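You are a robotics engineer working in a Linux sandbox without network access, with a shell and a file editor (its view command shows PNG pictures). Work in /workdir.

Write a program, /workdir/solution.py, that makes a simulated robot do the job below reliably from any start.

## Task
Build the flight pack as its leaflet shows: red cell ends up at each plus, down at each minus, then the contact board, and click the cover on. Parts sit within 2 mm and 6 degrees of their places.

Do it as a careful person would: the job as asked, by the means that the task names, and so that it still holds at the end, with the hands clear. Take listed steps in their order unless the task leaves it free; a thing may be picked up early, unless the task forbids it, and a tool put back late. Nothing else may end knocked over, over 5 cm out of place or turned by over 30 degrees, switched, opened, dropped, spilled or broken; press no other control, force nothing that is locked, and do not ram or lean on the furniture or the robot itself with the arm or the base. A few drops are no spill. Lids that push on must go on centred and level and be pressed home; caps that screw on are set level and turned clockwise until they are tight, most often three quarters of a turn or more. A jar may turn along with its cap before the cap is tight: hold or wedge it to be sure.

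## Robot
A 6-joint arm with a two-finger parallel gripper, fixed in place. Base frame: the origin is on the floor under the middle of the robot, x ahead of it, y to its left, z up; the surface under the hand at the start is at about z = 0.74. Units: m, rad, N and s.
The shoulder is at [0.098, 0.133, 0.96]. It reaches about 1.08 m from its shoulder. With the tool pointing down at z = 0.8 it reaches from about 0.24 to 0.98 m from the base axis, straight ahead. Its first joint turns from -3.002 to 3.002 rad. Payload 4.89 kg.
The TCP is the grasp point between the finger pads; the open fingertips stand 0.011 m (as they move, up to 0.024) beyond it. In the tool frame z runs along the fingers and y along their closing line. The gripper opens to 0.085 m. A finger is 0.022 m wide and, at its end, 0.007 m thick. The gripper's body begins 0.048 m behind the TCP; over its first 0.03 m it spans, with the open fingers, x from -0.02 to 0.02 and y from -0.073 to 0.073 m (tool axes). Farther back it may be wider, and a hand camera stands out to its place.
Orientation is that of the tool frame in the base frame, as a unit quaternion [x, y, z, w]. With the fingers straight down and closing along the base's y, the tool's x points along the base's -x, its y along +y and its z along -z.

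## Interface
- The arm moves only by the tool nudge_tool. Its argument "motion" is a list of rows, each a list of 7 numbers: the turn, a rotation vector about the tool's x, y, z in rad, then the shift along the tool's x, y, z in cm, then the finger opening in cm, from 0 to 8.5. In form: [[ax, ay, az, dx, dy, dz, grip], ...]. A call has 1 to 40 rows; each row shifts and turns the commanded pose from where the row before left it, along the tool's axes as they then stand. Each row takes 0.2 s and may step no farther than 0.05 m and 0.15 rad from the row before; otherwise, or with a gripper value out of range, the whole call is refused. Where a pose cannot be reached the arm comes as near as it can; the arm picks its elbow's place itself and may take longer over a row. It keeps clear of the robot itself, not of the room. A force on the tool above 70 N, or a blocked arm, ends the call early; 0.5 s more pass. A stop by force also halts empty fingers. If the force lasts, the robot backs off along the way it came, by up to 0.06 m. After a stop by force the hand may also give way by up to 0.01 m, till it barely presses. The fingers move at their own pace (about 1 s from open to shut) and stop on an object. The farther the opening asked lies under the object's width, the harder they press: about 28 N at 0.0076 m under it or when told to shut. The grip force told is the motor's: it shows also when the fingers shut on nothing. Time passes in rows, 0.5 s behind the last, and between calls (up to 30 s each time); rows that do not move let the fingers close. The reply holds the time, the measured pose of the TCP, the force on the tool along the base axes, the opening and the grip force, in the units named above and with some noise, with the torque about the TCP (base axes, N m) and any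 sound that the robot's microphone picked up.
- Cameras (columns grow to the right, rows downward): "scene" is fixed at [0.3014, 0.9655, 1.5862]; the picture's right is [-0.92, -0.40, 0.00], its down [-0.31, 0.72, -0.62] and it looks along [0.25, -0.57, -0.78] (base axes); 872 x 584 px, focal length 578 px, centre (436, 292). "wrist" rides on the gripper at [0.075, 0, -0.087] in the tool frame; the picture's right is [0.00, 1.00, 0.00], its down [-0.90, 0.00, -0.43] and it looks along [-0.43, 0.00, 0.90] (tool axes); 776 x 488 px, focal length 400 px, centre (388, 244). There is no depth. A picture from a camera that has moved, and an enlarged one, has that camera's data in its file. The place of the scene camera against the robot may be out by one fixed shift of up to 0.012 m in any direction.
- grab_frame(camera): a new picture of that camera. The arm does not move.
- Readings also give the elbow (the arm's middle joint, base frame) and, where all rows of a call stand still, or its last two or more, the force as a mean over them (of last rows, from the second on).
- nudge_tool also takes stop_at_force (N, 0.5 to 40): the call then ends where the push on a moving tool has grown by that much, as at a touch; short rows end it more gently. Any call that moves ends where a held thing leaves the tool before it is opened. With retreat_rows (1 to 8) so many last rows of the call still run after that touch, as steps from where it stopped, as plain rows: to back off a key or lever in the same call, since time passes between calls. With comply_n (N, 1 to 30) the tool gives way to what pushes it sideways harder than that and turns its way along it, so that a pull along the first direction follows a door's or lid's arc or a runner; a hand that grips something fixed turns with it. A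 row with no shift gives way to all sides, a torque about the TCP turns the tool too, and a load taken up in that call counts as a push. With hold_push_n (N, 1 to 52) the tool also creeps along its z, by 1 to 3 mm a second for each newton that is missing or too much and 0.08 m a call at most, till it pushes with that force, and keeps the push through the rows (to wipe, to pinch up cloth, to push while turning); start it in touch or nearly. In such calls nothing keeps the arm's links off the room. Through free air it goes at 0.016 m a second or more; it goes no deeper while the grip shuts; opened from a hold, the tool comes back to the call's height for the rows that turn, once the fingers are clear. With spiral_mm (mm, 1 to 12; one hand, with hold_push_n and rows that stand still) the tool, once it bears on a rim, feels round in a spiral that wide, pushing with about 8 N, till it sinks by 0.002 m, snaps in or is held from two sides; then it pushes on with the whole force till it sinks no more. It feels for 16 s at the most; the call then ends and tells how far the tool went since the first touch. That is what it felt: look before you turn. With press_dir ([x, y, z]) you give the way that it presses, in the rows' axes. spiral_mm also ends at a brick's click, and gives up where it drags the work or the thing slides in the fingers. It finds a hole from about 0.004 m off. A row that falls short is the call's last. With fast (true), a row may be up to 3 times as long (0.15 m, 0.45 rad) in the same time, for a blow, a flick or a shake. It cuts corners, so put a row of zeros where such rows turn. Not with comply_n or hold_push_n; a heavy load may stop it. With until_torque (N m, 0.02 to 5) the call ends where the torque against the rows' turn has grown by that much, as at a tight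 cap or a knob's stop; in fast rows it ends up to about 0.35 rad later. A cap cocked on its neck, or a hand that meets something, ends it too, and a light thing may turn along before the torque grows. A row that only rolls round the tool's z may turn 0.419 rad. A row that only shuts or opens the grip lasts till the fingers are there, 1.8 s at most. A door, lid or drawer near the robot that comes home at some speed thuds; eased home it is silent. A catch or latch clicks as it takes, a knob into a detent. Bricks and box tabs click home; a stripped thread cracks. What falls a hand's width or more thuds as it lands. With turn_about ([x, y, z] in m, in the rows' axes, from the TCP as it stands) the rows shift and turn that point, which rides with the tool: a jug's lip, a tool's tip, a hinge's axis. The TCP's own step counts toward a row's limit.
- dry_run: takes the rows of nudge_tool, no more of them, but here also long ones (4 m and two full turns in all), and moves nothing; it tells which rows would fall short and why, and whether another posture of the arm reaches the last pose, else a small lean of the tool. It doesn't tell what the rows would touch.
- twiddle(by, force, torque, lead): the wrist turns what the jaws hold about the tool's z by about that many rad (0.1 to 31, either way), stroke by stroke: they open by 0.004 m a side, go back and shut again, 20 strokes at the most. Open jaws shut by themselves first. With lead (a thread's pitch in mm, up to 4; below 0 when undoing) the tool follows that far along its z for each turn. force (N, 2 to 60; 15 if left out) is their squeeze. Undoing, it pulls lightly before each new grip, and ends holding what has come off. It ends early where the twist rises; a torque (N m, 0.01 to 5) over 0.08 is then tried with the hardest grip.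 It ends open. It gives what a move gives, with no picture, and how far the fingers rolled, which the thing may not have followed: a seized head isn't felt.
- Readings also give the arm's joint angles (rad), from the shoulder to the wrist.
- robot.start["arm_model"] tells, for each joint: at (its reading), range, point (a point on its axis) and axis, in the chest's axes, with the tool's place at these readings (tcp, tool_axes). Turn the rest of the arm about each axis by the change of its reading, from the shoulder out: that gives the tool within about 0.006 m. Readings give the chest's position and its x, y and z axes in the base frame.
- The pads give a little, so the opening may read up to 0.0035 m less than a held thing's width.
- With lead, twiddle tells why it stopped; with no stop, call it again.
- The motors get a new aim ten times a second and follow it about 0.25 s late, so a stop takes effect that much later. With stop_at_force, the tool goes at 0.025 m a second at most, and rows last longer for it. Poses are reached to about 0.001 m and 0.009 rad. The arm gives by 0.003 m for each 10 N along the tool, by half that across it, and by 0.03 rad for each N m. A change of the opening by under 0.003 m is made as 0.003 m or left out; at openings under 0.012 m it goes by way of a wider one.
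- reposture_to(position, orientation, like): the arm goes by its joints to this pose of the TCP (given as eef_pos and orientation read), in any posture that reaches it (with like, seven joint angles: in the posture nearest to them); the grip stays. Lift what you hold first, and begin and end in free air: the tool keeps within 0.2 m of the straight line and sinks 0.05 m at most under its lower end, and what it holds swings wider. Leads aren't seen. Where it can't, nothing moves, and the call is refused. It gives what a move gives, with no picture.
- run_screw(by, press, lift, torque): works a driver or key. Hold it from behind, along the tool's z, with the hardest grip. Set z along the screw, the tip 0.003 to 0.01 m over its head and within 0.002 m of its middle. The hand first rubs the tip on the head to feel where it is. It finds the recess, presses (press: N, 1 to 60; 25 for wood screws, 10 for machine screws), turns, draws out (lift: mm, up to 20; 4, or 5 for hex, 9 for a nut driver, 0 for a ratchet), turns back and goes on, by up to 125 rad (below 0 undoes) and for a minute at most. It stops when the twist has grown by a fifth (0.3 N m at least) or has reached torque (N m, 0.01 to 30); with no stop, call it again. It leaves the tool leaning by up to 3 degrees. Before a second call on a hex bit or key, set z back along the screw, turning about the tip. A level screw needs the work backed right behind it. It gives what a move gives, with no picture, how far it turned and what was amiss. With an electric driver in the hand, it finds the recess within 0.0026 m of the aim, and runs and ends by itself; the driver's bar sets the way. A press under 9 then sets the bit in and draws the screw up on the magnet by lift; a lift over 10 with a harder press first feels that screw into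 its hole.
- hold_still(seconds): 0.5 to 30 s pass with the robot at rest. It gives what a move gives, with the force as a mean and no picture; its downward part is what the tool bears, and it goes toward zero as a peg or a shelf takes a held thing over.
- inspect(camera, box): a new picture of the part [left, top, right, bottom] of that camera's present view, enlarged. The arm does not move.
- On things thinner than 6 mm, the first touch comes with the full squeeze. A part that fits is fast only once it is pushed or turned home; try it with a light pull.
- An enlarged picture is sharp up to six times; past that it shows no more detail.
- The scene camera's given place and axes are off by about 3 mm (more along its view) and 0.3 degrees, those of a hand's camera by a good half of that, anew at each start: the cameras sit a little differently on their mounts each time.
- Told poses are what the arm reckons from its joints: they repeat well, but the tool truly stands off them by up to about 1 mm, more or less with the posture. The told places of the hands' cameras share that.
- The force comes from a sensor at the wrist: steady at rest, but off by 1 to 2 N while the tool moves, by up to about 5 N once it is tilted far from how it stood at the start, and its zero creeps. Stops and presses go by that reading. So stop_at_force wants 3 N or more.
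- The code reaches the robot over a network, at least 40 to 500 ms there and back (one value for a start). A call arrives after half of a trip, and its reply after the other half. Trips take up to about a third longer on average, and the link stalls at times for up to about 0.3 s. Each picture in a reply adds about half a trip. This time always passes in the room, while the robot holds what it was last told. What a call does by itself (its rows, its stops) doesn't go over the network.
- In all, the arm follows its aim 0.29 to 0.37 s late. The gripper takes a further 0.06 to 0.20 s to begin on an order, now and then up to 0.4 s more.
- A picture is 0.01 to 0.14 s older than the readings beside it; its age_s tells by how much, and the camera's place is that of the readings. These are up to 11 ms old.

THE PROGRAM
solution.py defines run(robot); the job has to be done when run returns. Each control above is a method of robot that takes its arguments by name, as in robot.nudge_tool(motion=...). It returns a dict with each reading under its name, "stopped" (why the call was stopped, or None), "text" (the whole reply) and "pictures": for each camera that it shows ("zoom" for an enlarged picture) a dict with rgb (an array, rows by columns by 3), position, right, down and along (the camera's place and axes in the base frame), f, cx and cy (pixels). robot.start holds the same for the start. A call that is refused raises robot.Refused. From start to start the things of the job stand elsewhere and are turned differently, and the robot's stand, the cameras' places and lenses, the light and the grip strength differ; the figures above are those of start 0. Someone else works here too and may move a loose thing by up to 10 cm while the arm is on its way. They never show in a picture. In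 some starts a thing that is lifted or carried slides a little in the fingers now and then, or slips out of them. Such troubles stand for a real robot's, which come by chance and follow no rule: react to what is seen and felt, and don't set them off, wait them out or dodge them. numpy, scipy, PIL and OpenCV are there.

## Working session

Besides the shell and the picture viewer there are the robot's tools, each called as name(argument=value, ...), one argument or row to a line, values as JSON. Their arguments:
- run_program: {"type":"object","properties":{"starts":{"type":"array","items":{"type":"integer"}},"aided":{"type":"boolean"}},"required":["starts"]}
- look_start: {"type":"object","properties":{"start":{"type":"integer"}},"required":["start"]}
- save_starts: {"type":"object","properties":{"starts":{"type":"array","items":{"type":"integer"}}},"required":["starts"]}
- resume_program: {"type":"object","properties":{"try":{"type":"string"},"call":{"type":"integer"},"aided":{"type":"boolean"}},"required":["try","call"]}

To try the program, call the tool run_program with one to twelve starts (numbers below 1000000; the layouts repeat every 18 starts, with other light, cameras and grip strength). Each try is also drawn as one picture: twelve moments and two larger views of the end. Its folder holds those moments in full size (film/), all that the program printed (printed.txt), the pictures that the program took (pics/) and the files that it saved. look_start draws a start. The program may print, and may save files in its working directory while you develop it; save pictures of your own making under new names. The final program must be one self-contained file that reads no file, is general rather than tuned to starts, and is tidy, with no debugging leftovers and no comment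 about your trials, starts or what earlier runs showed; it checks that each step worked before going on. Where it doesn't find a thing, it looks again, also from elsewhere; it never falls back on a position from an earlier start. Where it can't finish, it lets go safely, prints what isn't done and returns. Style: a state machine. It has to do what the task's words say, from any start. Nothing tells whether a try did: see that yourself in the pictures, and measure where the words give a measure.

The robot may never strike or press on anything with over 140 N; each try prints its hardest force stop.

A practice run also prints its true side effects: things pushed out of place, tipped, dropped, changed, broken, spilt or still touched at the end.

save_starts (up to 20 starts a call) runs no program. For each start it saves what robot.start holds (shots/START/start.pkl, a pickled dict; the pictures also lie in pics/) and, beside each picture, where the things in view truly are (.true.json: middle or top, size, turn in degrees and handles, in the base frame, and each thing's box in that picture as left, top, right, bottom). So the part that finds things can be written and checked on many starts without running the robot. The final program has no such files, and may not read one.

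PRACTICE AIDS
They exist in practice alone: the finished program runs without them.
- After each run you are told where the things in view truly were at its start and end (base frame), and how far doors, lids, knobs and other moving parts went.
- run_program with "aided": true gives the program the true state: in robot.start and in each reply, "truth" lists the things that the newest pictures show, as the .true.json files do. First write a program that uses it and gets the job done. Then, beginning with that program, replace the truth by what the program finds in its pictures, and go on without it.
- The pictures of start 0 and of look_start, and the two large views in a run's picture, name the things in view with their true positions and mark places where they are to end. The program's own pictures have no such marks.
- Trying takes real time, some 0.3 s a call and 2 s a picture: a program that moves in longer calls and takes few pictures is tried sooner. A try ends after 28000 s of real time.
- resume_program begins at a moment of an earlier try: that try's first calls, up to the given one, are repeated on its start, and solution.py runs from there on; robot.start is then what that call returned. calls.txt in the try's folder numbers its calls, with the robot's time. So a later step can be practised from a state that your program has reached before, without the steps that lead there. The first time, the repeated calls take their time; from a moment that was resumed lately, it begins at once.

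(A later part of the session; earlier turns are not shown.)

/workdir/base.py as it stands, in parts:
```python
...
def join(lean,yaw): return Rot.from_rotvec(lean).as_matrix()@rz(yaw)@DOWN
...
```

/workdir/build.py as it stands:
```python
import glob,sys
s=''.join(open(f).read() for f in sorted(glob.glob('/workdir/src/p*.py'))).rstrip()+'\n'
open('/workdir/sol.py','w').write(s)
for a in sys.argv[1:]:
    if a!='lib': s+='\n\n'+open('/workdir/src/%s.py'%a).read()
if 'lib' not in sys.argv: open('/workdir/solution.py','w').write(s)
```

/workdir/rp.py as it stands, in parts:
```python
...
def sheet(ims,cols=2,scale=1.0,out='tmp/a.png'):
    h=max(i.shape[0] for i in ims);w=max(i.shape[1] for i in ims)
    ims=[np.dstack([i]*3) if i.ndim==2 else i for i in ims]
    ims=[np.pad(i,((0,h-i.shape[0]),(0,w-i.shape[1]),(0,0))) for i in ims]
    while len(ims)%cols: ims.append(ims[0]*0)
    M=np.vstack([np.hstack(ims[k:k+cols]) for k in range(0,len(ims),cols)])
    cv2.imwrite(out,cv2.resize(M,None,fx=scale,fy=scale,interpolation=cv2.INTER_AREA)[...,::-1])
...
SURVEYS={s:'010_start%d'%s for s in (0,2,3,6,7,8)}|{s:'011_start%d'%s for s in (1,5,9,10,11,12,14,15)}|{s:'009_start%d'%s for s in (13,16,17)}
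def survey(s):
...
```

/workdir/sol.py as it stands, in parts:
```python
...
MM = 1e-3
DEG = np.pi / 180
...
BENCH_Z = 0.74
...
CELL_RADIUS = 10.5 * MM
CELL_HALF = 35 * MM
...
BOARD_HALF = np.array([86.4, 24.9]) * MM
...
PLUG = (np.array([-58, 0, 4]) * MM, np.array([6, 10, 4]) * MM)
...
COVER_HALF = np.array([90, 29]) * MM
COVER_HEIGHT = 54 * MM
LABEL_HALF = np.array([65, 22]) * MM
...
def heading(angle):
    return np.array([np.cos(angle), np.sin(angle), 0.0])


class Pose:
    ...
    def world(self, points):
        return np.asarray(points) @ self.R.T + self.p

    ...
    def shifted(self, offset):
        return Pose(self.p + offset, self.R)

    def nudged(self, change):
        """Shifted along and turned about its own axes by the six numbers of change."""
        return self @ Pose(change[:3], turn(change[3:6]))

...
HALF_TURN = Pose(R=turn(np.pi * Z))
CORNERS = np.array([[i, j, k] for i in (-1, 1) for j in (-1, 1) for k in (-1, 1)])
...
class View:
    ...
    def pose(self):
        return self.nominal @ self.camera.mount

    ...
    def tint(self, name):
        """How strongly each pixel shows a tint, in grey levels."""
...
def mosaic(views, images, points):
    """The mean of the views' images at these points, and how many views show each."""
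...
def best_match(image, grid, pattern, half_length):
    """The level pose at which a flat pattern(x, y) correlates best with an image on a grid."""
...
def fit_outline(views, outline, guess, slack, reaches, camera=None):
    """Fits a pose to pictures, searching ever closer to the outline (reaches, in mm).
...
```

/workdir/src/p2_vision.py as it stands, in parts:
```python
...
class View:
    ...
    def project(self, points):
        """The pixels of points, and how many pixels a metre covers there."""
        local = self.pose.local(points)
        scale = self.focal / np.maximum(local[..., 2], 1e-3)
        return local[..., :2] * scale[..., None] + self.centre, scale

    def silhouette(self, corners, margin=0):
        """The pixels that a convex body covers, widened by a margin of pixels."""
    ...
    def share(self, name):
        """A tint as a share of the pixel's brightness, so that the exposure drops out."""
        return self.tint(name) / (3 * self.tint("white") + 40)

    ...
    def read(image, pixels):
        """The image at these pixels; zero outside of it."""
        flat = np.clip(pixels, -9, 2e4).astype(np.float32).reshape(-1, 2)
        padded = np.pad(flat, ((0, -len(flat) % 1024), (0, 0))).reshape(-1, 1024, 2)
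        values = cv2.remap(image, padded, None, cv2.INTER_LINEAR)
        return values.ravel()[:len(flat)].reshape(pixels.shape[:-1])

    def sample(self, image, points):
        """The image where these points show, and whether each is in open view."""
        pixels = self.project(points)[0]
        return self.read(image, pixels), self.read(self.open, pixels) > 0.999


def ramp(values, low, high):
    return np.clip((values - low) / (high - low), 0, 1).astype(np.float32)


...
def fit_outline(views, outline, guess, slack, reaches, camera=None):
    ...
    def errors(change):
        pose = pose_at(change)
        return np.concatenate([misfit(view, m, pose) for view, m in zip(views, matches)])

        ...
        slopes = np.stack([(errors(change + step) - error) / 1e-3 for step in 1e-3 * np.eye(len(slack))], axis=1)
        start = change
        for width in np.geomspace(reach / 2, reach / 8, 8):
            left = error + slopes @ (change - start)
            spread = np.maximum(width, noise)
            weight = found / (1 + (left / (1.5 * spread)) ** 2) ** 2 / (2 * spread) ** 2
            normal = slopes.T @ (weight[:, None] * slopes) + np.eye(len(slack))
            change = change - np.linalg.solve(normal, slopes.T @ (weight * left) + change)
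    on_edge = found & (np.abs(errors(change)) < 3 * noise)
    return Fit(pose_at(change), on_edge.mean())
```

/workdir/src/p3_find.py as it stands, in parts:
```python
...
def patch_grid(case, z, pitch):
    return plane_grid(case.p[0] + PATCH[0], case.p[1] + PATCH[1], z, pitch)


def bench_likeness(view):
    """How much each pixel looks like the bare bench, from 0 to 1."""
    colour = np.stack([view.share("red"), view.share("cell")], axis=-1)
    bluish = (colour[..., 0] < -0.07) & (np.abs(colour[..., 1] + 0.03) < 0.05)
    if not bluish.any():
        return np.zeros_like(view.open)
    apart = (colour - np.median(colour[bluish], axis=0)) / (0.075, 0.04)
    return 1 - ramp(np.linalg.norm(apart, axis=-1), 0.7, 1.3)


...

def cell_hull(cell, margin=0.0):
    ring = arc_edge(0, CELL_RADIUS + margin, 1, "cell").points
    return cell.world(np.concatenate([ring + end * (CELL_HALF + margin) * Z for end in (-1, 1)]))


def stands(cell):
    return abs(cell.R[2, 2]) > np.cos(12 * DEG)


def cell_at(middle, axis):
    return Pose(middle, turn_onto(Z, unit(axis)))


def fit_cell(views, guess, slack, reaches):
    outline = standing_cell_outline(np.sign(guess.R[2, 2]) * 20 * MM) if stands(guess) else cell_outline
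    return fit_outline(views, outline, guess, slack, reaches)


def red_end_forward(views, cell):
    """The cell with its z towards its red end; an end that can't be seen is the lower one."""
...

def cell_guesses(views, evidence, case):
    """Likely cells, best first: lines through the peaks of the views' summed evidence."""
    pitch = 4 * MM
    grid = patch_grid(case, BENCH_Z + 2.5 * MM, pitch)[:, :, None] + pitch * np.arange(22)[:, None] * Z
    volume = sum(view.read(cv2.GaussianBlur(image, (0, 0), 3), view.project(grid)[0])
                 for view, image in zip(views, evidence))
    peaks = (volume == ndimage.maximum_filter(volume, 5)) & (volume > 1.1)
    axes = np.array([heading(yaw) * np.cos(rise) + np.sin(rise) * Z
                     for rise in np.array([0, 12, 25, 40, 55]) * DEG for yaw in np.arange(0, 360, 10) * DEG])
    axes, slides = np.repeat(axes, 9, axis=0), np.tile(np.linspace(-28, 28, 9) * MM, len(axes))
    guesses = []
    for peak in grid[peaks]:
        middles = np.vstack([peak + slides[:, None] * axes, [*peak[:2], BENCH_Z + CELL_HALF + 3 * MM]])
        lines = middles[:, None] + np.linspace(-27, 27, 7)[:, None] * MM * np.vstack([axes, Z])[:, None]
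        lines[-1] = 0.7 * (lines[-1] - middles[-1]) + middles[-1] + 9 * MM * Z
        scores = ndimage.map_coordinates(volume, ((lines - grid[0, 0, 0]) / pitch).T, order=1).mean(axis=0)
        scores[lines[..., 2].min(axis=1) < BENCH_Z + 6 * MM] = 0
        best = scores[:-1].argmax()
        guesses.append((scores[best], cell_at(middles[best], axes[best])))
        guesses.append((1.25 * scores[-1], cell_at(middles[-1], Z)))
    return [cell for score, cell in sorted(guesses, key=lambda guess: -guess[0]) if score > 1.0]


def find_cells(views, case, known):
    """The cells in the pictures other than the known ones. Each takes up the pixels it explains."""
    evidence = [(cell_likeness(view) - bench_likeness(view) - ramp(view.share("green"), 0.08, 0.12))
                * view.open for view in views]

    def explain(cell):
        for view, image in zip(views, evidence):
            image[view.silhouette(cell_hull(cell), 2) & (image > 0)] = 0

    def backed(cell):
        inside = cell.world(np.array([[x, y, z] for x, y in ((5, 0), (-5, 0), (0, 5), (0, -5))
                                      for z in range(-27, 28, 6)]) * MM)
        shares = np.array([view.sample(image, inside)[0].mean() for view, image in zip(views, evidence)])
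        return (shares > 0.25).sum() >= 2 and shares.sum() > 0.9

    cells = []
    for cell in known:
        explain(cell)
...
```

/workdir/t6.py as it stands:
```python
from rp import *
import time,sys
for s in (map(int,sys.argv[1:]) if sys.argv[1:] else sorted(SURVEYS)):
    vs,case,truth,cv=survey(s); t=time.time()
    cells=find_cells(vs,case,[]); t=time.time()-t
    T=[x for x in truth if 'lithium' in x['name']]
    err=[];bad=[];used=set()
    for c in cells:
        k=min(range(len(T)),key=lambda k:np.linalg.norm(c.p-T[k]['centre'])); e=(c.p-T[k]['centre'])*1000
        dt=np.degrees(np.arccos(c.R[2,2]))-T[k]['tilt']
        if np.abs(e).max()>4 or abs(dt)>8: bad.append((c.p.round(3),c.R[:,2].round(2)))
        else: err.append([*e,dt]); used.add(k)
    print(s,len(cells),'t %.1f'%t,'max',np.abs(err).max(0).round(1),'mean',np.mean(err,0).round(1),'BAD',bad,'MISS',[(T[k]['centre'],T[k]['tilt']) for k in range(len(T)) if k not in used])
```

View /workdir/tmp/a.png

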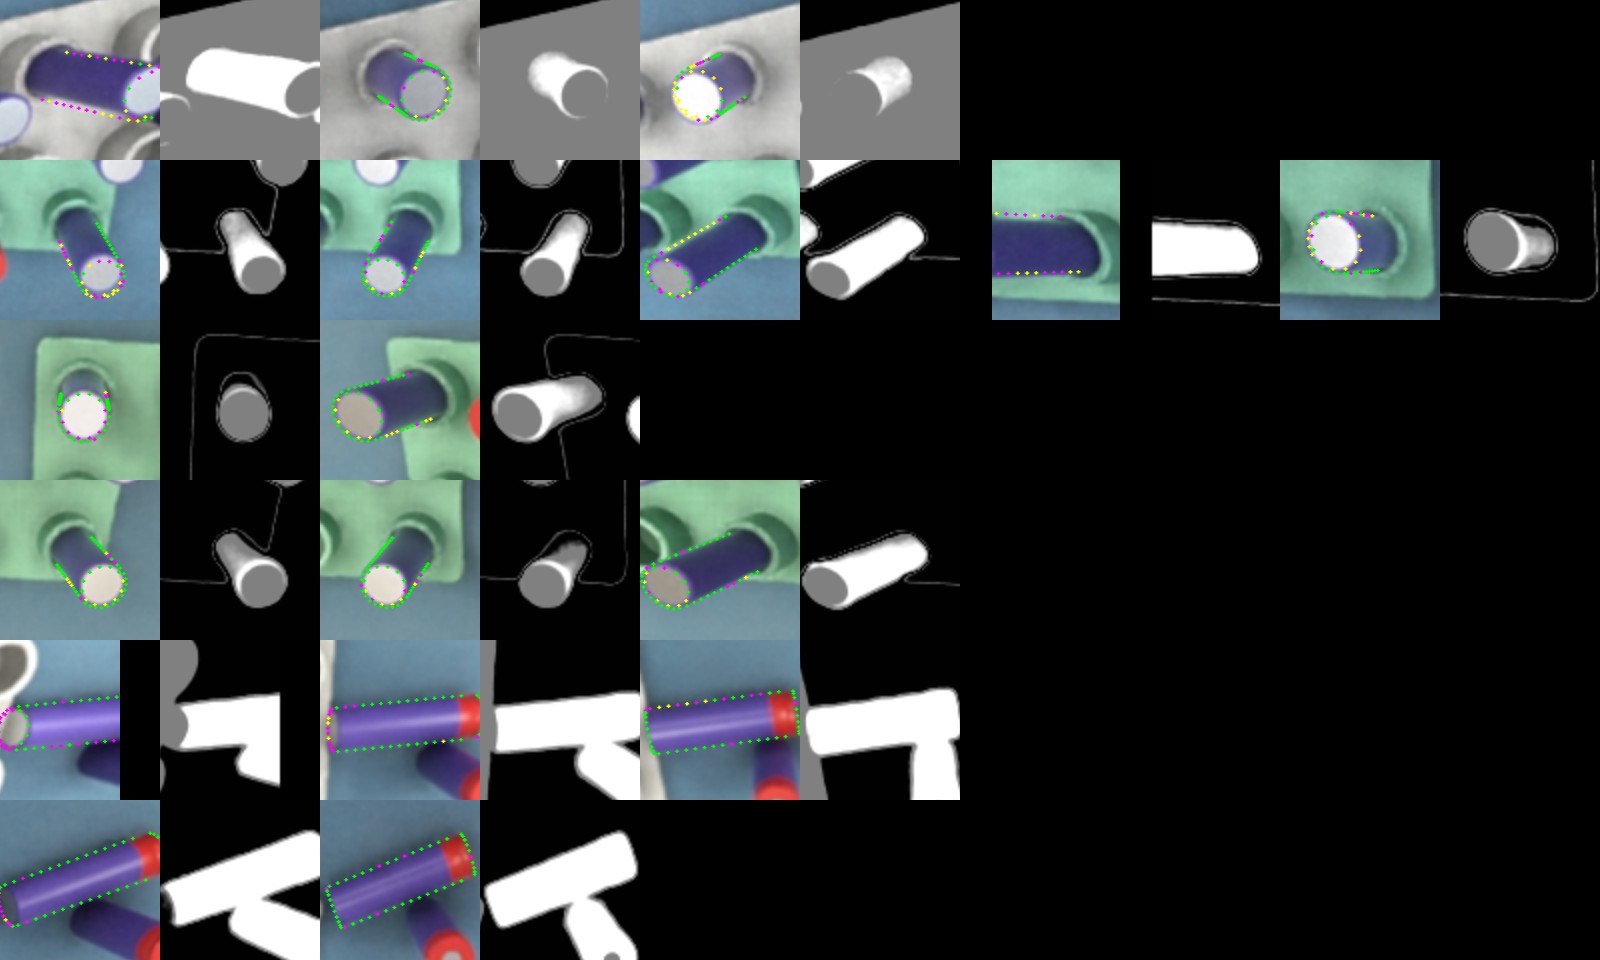

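```bash
cd /workdir && python3 - <<'EOF'
s=open('src/p3_find.py').read()
a=s.index('def bench_likeness'); b=s.index('def cell_hull')
s=s[:a]+'''def off_bench(view):
    """How far each pixel's red share and cell share lie from those of the bare bench."""
    if "off bench" not in view.layers:
        colour = np.stack([view.share("red"), view.share("cell")], axis=-1)
        bluish = (colour[..., 0] < -0.06) & (np.abs(colour[..., 1] + 0.03) < 0.05) & (view.open > 0)
        view.layers["off bench"] = colour - (np.median(colour[bluish], axis=0) if bluish.any() else 0)
    return view.layers["off bench"]


def bench_likeness(view):
    return 1 - ramp(np.linalg.norm(off_bench(view) / (0.075, 0.04), axis=-1), 0.7, 1.3)


def cell_likeness(view):
    return ramp(off_bench(view)[..., 1], 0.065, 0.13)


'''+s[b:]
a=s.index('def cell_guesses')
s=s[:a]+'''def cell_guesses(views, evidence, case):
    """For each peak of the views' summed evidence a standing, a lying and a leaning cell; best first."""
    pitch = 4 * MM
    grid = patch_grid(case, BENCH_Z + 2.5 * MM, pitch)[:, :, None] + pitch * np.arange(22)[:, None] * Z
    volume = sum(view.read(cv2.GaussianBlur(image, (0, 0), 3), view.project(grid)[0])
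                 for view, image in zip(views, evidence))

    def best_line(middles, axes, span):
        lines = middles[:, None] + np.linspace(*span, 7)[:, None] * MM * axes[:, None]
        scores = ndimage.map_coordinates(volume, ((lines - grid[0, 0, 0]) / pitch).T, order=1).mean(axis=0)
        scores[lines[..., 2].min(axis=1) < BENCH_Z + 6 * MM] = 0
        return scores.max(), cell_at(middles[scores.argmax()], axes[scores.argmax()])

    around = np.array([[x, y, 0] for x in range(-28, 29, 4) for y in range(-28, 29, 4)]) * MM
    beside = around[np.abs(around).max(axis=1) < 9 * MM]
    level = np.array([heading(yaw) for yaw in np.arange(0, 360, 10) * DEG])
    slanted = np.concatenate([level * np.cos(rise) + np.sin(rise) * Z for rise in np.arange(0, 70, 13) * DEG])
    slanted, slides = np.repeat(slanted, 9, axis=0), np.tile(np.linspace(-28, 28, 9) * MM, len(slanted))
    groups = []
    for peak in grid[(volume == ndimage.maximum_filter(volume, 5)) & (volume > 0.9)]:
        foot = np.array([*peak[:2], BENCH_Z])
        groups.append([
            best_line(foot + beside + (CELL_HALF + 3 * MM) * Z, np.tile(Z, (len(beside), 1)), (-10, 28)),
            best_line(np.tile(foot + around + CELL_RADIUS * Z, (18, 1)),
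                      np.repeat(level[:18], len(around), axis=0), (-30, 30)),
            best_line(peak + slides[:, None] * slanted, slanted, (-30, 30))])
    groups.sort(key=lambda group: -max(score for score, _ in group))
    return [[cell for score, cell in group if score > 0.7] for group in groups]


def find_cells(views, case, known):
    """The cells in the pictures other than the known ones. Each takes up the pixels it explains."""
    evidence = [(cell_likeness(view) - bench_likeness(view) - ramp(-off_bench(view)[..., 1], 0.05, 0.09))
                * view.open for view in views]
    inside = np.array([[x, y, z] for x, y in ((5, 0), (-5, 0), (0, 5), (0, -5)) for z in range(-30, 31, 6)]) * MM

    def explain(cell):
        for view, image in zip(views, evidence):
            image[view.silhouette(cell_hull(cell), 2) & (image > 0)] = 0

    def backed(cell):
        points = cell.world(inside)
        if stands(cell):
            points = points[points[:, 2] > points[:, 2].min() + 20 * MM]
        shares = np.sort([view.sample(image, points)[0].mean() for view, image in zip(views, evidence)])
        apart = all(np.linalg.norm(cell.p - other.p) > 15 * MM for other in known + cells)
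        return apart and shares[-2] > 0.15 and shares.sum() > 0.7

    def fitted(guess):
        tilt = 0.5 if stands(guess) else 8
        return fit_cell(views, red_end_forward(views, guess), [5, 5, 5, tilt, tilt, 0], [8, 6, 4, 3])

    cells = []
    for cell in known:
        explain(cell)
    for least_support in (0.7, 0.45):
        for group in cell_guesses(views, evidence, case):
            fits = [fitted(guess) for guess in group if backed(guess)]
            fits = [fit for fit in fits if fit.support > least_support and backed(fit.pose)]
            if fits:
                cells.append(red_end_forward(views, max(fits, key=lambda fit: fit.support).pose))
                explain(cells[-1])
    return cells


'''
open('src/p3_find.py','w').write(s)
s=open('src/p2_vision.py').read()
s=s.replace("on_edge = found & (np.abs(errors(change)) < 3 * noise)","on_edge = found & (np.abs(errors(change)) < np.maximum(3 * noise, reach / 2))")
open('src/p2_vision.py','w').write(s)
EOF
python3 build.py lib; python3 t6.py
```

```text
0 12 t 2.9 max [1.3 0.8 1.6 0.3] mean [-0.5  0.2  0.7  0. ] BAD [] MISS []
1 12 t 3.0 max [1.1 0.5 1.8 0.7] mean [-0.5  0.1  0.8  0.1] BAD [] MISS []
2 12 t 2.7 max [1.4 1.2 1.2 0.3] mean [ 0.9  0.6  0.2 -0. ] BAD [] MISS []
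3 12 t 3.5 max [1.8 0.9 2.4 0.3] mean [-0.3 -0.2  0.4 -0. ] BAD [] MISS []
5 12 t 3.7 max [1.3 1.2 1.7 0.9] mean [-0.9 -0.4  0.8  0. ] BAD [] MISS []
6 12 t 2.7 max [2.  1.2 1.6 0.4] mean [-1.2  0.4  0.8  0. ] BAD [] MISS []
7 12 t 3.6 max [0.8 0.8 2.1 0.2] mean [-0.3  0.1  0.4  0. ] BAD [] MISS []
8 12 t 2.9 max [0.7 1.3 1.9 0.3] mean [0.1 0.8 1.1 0. ] BAD [] MISS []
9 12 t 2.9 max [1.2 0.8 1.6 0.8] mean [-0.7  0.   0.5  0.1] BAD [] MISS []
10 11 t 22.6 max [0.5 0.9 2.  0.3] mean [-0.1  0.4  0.6  0. ] BAD [] MISS [([0.507, 0.01, 0.781], 180)]
11 12 t 3.8 max [1.2 1.7 1.7 0.4] mean [ 0.3 -0.6  0.1  0. ] BAD [] MISS []
12 12 t 3.0 max [1.6 1.9 1.9 0.4] mean [-0.6 -1.3  0.2 -0. ] BAD [] MISS []
13 12 t 4.0 max [0.7 1.  2.2 1.8] mean [0.2 0.5 1.1 0.1] BAD [] MISS []
14 12 t 3.3 max [1.6 1.3 1.9 0.3] mean [ 0.9 -0.8  0.8 -0. ] BAD [] MISS []
15 12 t 3.1 max [1.1 0.7 2.  0.9] mean [-0.1 -0.   0.9  0.1] BAD [] MISS []
16 12 t 3.9 max [0.9 1.2 1.9 0.9] mean [0.3 0.8 0.8 0. ] BAD [] MISS []
17 12 t 2.7 max [0.8 1.  1.2 0.2] mean [-0.1  0.5  0.2 -0. ] BAD [] MISS []
```

```bash
cd /workdir && cat > t7.py <<'EOF'
from rp import *
for s in sorted(SURVEYS):
    vs,case,truth,cv=survey(s); out=[]
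    v=vs[2]; col=np.stack([v.share('red'),v.share('cell')],-1); b=(col-off_bench(v))[0,0]
    w=(v.tint('white')>140)&(np.abs(col[...,0])<0.05)&(v.open>0)
    pu=(col[...,1]>0.1)&(col[...,0]<0); pu=ndimage.binary_erosion(pu,iterations=2)
    v2=vs[5]; col2=np.stack([v2.share('red'),v2.share('cell')],-1); w2=(v2.tint('white')>110)&(np.abs(col2[...,0])<0.08)&(v2.open>0)
    print(s,'bench',b.round(3),'white',np.median(col[w],0).round(3),'leaflet',np.median(col2[w2],0).round(3),'purple',np.percentile(col[pu][:,1],[10,50]).round(2), 'lum',np.median(v.tint('white')).round())
EOF
python3 t7.py
```

```text
0 bench [-0.126 -0.031] white [ 0.018 -0.012] leaflet [ 0.011 -0.014] purple [0.15 0.2 ] lum 97.0
1 bench [-0.157 -0.021] white [-0.011 -0.008] leaflet [-0.026 -0.008] purple [0.15 0.2 ] lum 104.0
2 bench [-0.126 -0.03 ] white [ 0.008 -0.006] leaflet [ 0.006 -0.006] purple [0.15 0.21] lum 133.0
3 bench [-0.138 -0.027] white [-0.001 -0.004] leaflet [-0.006 -0.007] purple [0.14 0.21] lum 129.0
5 bench [-0.122 -0.03 ] white [ 0.013 -0.005] leaflet [ 0.012 -0.005] purple [0.16 0.22] lum 122.0
6 bench [-0.148 -0.014] white [-0.013  0.004] leaflet [-0.015  0.004] purple [0.19 0.24] lum 137.0
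7 bench [-0.134 -0.026] white [-0.003 -0.002] leaflet [-0.003 -0.004] purple [0.14 0.21] lum 139.0
8 bench [-0.144 -0.032] white [-0.002 -0.012] leaflet [-0.013 -0.012] purple [0.16 0.21] lum 116.0
9 bench [-0.122 -0.037] white [ 0.004 -0.014] leaflet [ 0.003 -0.015] purple [0.13 0.2 ] lum 127.0
10 bench [-0.095 -0.042] white [ 0.034 -0.013] leaflet [ 0.036 -0.015] purple [0.15 0.21] lum 116.0
11 bench [-0.114 -0.05 ] white [ 0.016 -0.025] leaflet [ 0.016 -0.026] purple [0.14 0.2 ] lum 131.0
12 bench [-0.162 -0.02 ] white [-0.017 -0.007] leaflet [-0.023 -0.008] purple [0.16 0.22] lum 100.0
13 bench [-0.123 -0.036] white [ 0.012 -0.01 ] leaflet [ 0.011 -0.011] purple [0.15 0.21] lum 133.0
14 bench [-0.123 -0.036] white [ 0.018 -0.014] leaflet [ 0.012 -0.014] purple [0.16 0.21] lum 119.0
15 bench [-0.136 -0.033] white [ 0.006 -0.012] leaflet [ 0.001 -0.013] purple [0.15 0.2 ] lum 119.0
16 bench [-0.13  -0.019] white [0.002 0.005] leaflet [0.002 0.003] purple [0.15 0.23] lum 127.0
17 bench [-0.167 -0.026] white [-0.021 -0.016] leaflet [-0.034 -0.016] purple [0.15 0.19] lum 107.0
```

```bash
cd /workdir && python3 - <<'EOF'
s=open('src/p3_find.py').read()
s=s.replace("return ramp(off_bench(view)[..., 1], 0.065, 0.13)","return ramp(off_bench(view)[..., 1] - np.clip(view.share(\"red\"), 0, 0.1), 0.06, 0.12)")
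s+='''def best_in_views(views, images, grid, pattern):
    """The best match of a pattern in each view, best first."""
    matches = []
    for view, image in zip(views, images):
        values, seen = view.sample(image, grid)
        if seen.any():
            matches.append((*best_match(np.where(seen, values, np.median(values[seen])), grid, pattern, 0.11), view))
    return sorted(matches, key=lambda match: -match[0])


def find_board(views, case):
    """The board's pose, or None. Its green frame is matched in single views and fitted in all."""
    def pattern(x, y):
        on_board = (np.abs(x) < BOARD_HALF[0]) & (np.abs(y) < BOARD_HALF[1])
        frame = on_board & ((np.abs(x) > 70 * MM) | (np.abs(y) > 21 * MM))
        return frame.astype(float), (np.abs(x) < 98 * MM) & (np.abs(y) < 36 * MM)

    images = [cv2.GaussianBlur(ramp(view.share("green"), 0.08, 0.25), (0, 0), 1.2) for view in views]
    fits = []
    for _, match, view in best_in_views(views, images, patch_grid(case, BENCH_Z + 19 * MM, 3 * MM), pattern)[:3]:
        sight = (view.pose.p - match.p) / (view.pose.p[2] - match.p[2])
        for rise, roll in ((0, 0), (-15, 0), (18, 0), (-3, -22), (-3, 22)):
            guess = match.shifted(sight * rise * MM).nudged([0, 0, 0, roll * DEG, 0, 0])
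            fits.append(fit_outline(views, board_outline, guess, [6, 6, 8, 12, 5, 4], [9, 6, 4, 3]))
    board, support = max(fits, key=lambda fit: fit.support, default=(None, 0))
    if support < 0.45:
        return None
    board = max((board, board @ HALF_TURN), key=lambda pose: plug_redness(views, pose))
    return board if plug_redness(views, board) > 0.12 else None


def plug_redness(views, board):
    top = board.world(PLUG[0] + CORNERS * PLUG[1] * (0.4, 0.5, 0) + PLUG[1] * Z)
    return mosaic(views, [view.share("red") for view in views], top)[0].mean()


def find_cover(views, case):
    """The cover's pose, or None, from its dark label on the white top."""
    def pattern(x, y):
        label = (np.abs(x) < LABEL_HALF[0]) & (np.abs(y) < LABEL_HALF[1])
        text = (np.abs(x) < 54 * MM) & (np.abs(y) < 11 * MM)
        return 1.0 - label, (np.abs(x) < COVER_HALF[0]) & (np.abs(y) < COVER_HALF[1]) & ~text

    images = [view.tint("dark") / -60 for view in views]
    fits = []
    for _, match, view in best_in_views(views, images, patch_grid(case, BENCH_Z + COVER_HEIGHT, 3 * MM), pattern)[:4]:
        sight = (view.pose.p - match.p) / (view.pose.p[2] - match.p[2])
        for rise in (0, 15):
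            fits.append(fit_outline(views, cover_outline, match.shifted(sight * rise * MM),
                                    [6, 6, 6, 5, 3, 4], [9, 6, 4, 3]))
    cover, support = max(fits, key=lambda fit: fit.support, default=(None, 0))
    return by_text(views, cover) if support > 0.55 else None


def by_text(views, cover):
    """The cover's pose turned so that its text reads along x: the first line is the longer one."""
    def overhang(pose):
        ends = np.array([[side * x, y, 0] for side in (-1, 1) for x in (49.5, 51, 52.5) for y in range(3, 10)]) * MM
        return mosaic(views, [view.tint("white") for view in views], pose.world(ends))[0].mean()

    return max((cover, cover @ HALF_TURN), key=overhang)


'''
open('src/p3_find.py','w').write(s)
EOF
python3 build.py lib; python3 t6.py 10 3 13; cat > t8.py <<'EOF'
from rp import *
import time,sys
for s in (map(int,sys.argv[1:]) if sys.argv[1:] else sorted(SURVEYS)):
    vs,case,truth,cv=survey(s); out=[]
    for name,fn,outl,off in (('board',find_board,board_outline,4.7),('cover',find_cover,cover_outline,-27)):
        t=time.time(); b=fn(vs,case); t=time.time()-t
        T=[x for x in truth if name in x['name']][0]
        if b is None: out.append('%s NONE'%name); continue
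        sup=fit_outline(vs,outl,b,[1]*6,[3]).support
        out.append('%s %s yaw %.1f tilt %.1f/%d sup %.2f t %.1f'%(name,((b.world(off*MM*Z)-T['centre'])*1000).round(1),(np.degrees(np.arctan2(b.R[1,0],b.R[0,0]))-T['yaw']+180)%360-180,np.degrees(np.arccos(b.R[2,2])),T['tilt'],sup,t))
    print(s,' | '.join(out))
EOF
python3 t8.py
```

```text
10 11 t 3.1 max [0.5 0.9 2.  0.3] mean [-0.1  0.4  0.6  0. ] BAD [] MISS [([0.507, 0.01, 0.781], 180)]
3 12 t 3.5 max [1.8 0.9 2.4 0.3] mean [-0.3 -0.2  0.3 -0. ] BAD [] MISS []
13 12 t 3.6 max [0.7 1.  2.2 1.8] mean [0.2 0.5 1.1 0.1] BAD [] MISS []
0 board [-0.6  0.6 -0.1] yaw 0.2 tilt 1.2/0 sup 0.94 t 4.7 | cover [-1.   0.8  0.4] yaw -0.3 tilt 0.7/0 sup 0.98 t 3.5
1 board [-0.4  0.2 -0.6] yaw 0.1 tilt 30.1/30 sup 0.89 t 4.5 | cover [-0.7  0.5 -0. ] yaw 0.2 tilt 1.1/0 sup 0.98 t 3.7
2 board [ 1.   1.3 -0.7] yaw -0.4 tilt 0.7/0 sup 0.97 t 4.6 | cover [0.5 0.7 0.4] yaw 0.4 tilt 0.5/0 sup 0.98 t 3.6
3 board [-1.4  0.4 -0.9] yaw -0.6 tilt 1.0/0 sup 0.61 t 4.3 | cover [ 0.9 -0.3  1. ] yaw 0.8 tilt 1.6/0 sup 0.73 t 3.7
5 board [-0.3 -0.5 -0.7] yaw -0.2 tilt 0.4/0 sup 0.94 t 4.6 | cover [-1.1 -0.1  0.4] yaw 0.4 tilt 0.9/0 sup 0.98 t 3.7
6 board [-1.3  0.4 -0. ] yaw -0.4 tilt 18.3/18 sup 0.80 t 4.6 | cover [-1.   1.   0.5] yaw 0.1 tilt 0.4/0 sup 0.88 t 3.7
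7 board [-0.   0.3 -1.4] yaw -0.1 tilt 0.5/0 sup 0.90 t 4.7 | cover [-0.7 -0.3 -0.7] yaw -0.6 tilt 1.4/0 sup 0.92 t 3.7
8 board [-0.4  1.2  0.2] yaw -0.3 tilt 0.6/0 sup 0.92 t 4.5 | cover [0.2 1.4 0.5] yaw 0.5 tilt 1.3/0 sup 0.96 t 3.6
9 board [-0.5  0.3 -1.7] yaw 0.5 tilt 0.0/0 sup 0.91 t 4.5 | cover [-1.1  0.4 -0.5] yaw 0.2 tilt 1.1/0 sup 0.96 t 3.7
10 board [0.1 1.1 0.2] yaw 0.0 tilt 0.5/0 sup 0.92 t 4.3 | cover [-0.   0.8  0.2] yaw -0.3 tilt 0.9/0 sup 0.98 t 3.0
11 board [ 1.  -0.6 -1. ] yaw -0.1 tilt 27.2/28 sup 0.83 t 4.0 | cover [-0.7 -1.7 -0.2] yaw 0.2 tilt 0.5/0 sup 0.97 t 3.5
12 board [-0.7 -1.4 -1.4] yaw -0.2 tilt 28.7/29 sup 0.85 t 4.5 | cover [-1.2 -1.1 -0.1] yaw -0.7 tilt 0.8/0 sup 0.99 t 3.4
13 board [-0.6  1.5  1.1] yaw -0.5 tilt 0.3/0 sup 0.90 t 4.6 | cover [-0.3  1.3  1. ] yaw 0.2 tilt 1.4/0 sup 0.95 t 3.5
14 board [ 1.9 -1.6 -0.3] yaw -0.5 tilt 1.1/0 sup 0.94 t 4.5 | cover [ 0.8 -0.8  0.9] yaw -0.1 tilt 0.6/0 sup 0.94 t 3.5
15 board [-0.1  0.3 -0.6] yaw -0.3 tilt 0.5/0 sup 0.89 t 4.6 | cover [-0.2 -0.2  0.7] yaw -0.1 tilt 0.8/0 sup 0.92 t 3.6
16 board [0.3 0.8 0.4] yaw 0.1 tilt 0.6/0 sup 0.84 t 4.7 | cover [0.6 1.6 0.3] yaw -0.2 tilt 0.7/0 sup 0.96 t 3.4
17 board [ 0.8  0.5 -0.5] yaw 0.3 tilt 1.9/0 sup 0.90 t 4.7 | cover [-0.3  0.3 -0.3] yaw -0.2 tilt 0.4/0 sup 0.98 t 3.7
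```

```bash
cd /workdir && cat > t9.py <<'EOF'
from rp import *
ims=[]
for s in (1,5,7,10,13,14,16,17):
    vs,case,truth,cv=survey(s)
    grid=patch_grid(case,BENCH_Z,2*MM)
    bare=np.zeros(grid.shape[:2]); seen=np.zeros(grid.shape[:2],bool); rgb=np.zeros((*grid.shape[:2],3))
    for v in vs:
        b,sn=v.sample(bench_likeness(v),grid); bare=np.maximum(bare,b*sn); seen|=sn
    im=np.dstack([bare*255,bare*255,np.where(seen,bare*255,120)]).astype(np.uint8)
    ims.append(im[::-1,::-1])
sheet(ims,3)
EOF
python3 t9.py
```

```text
(no output)
```

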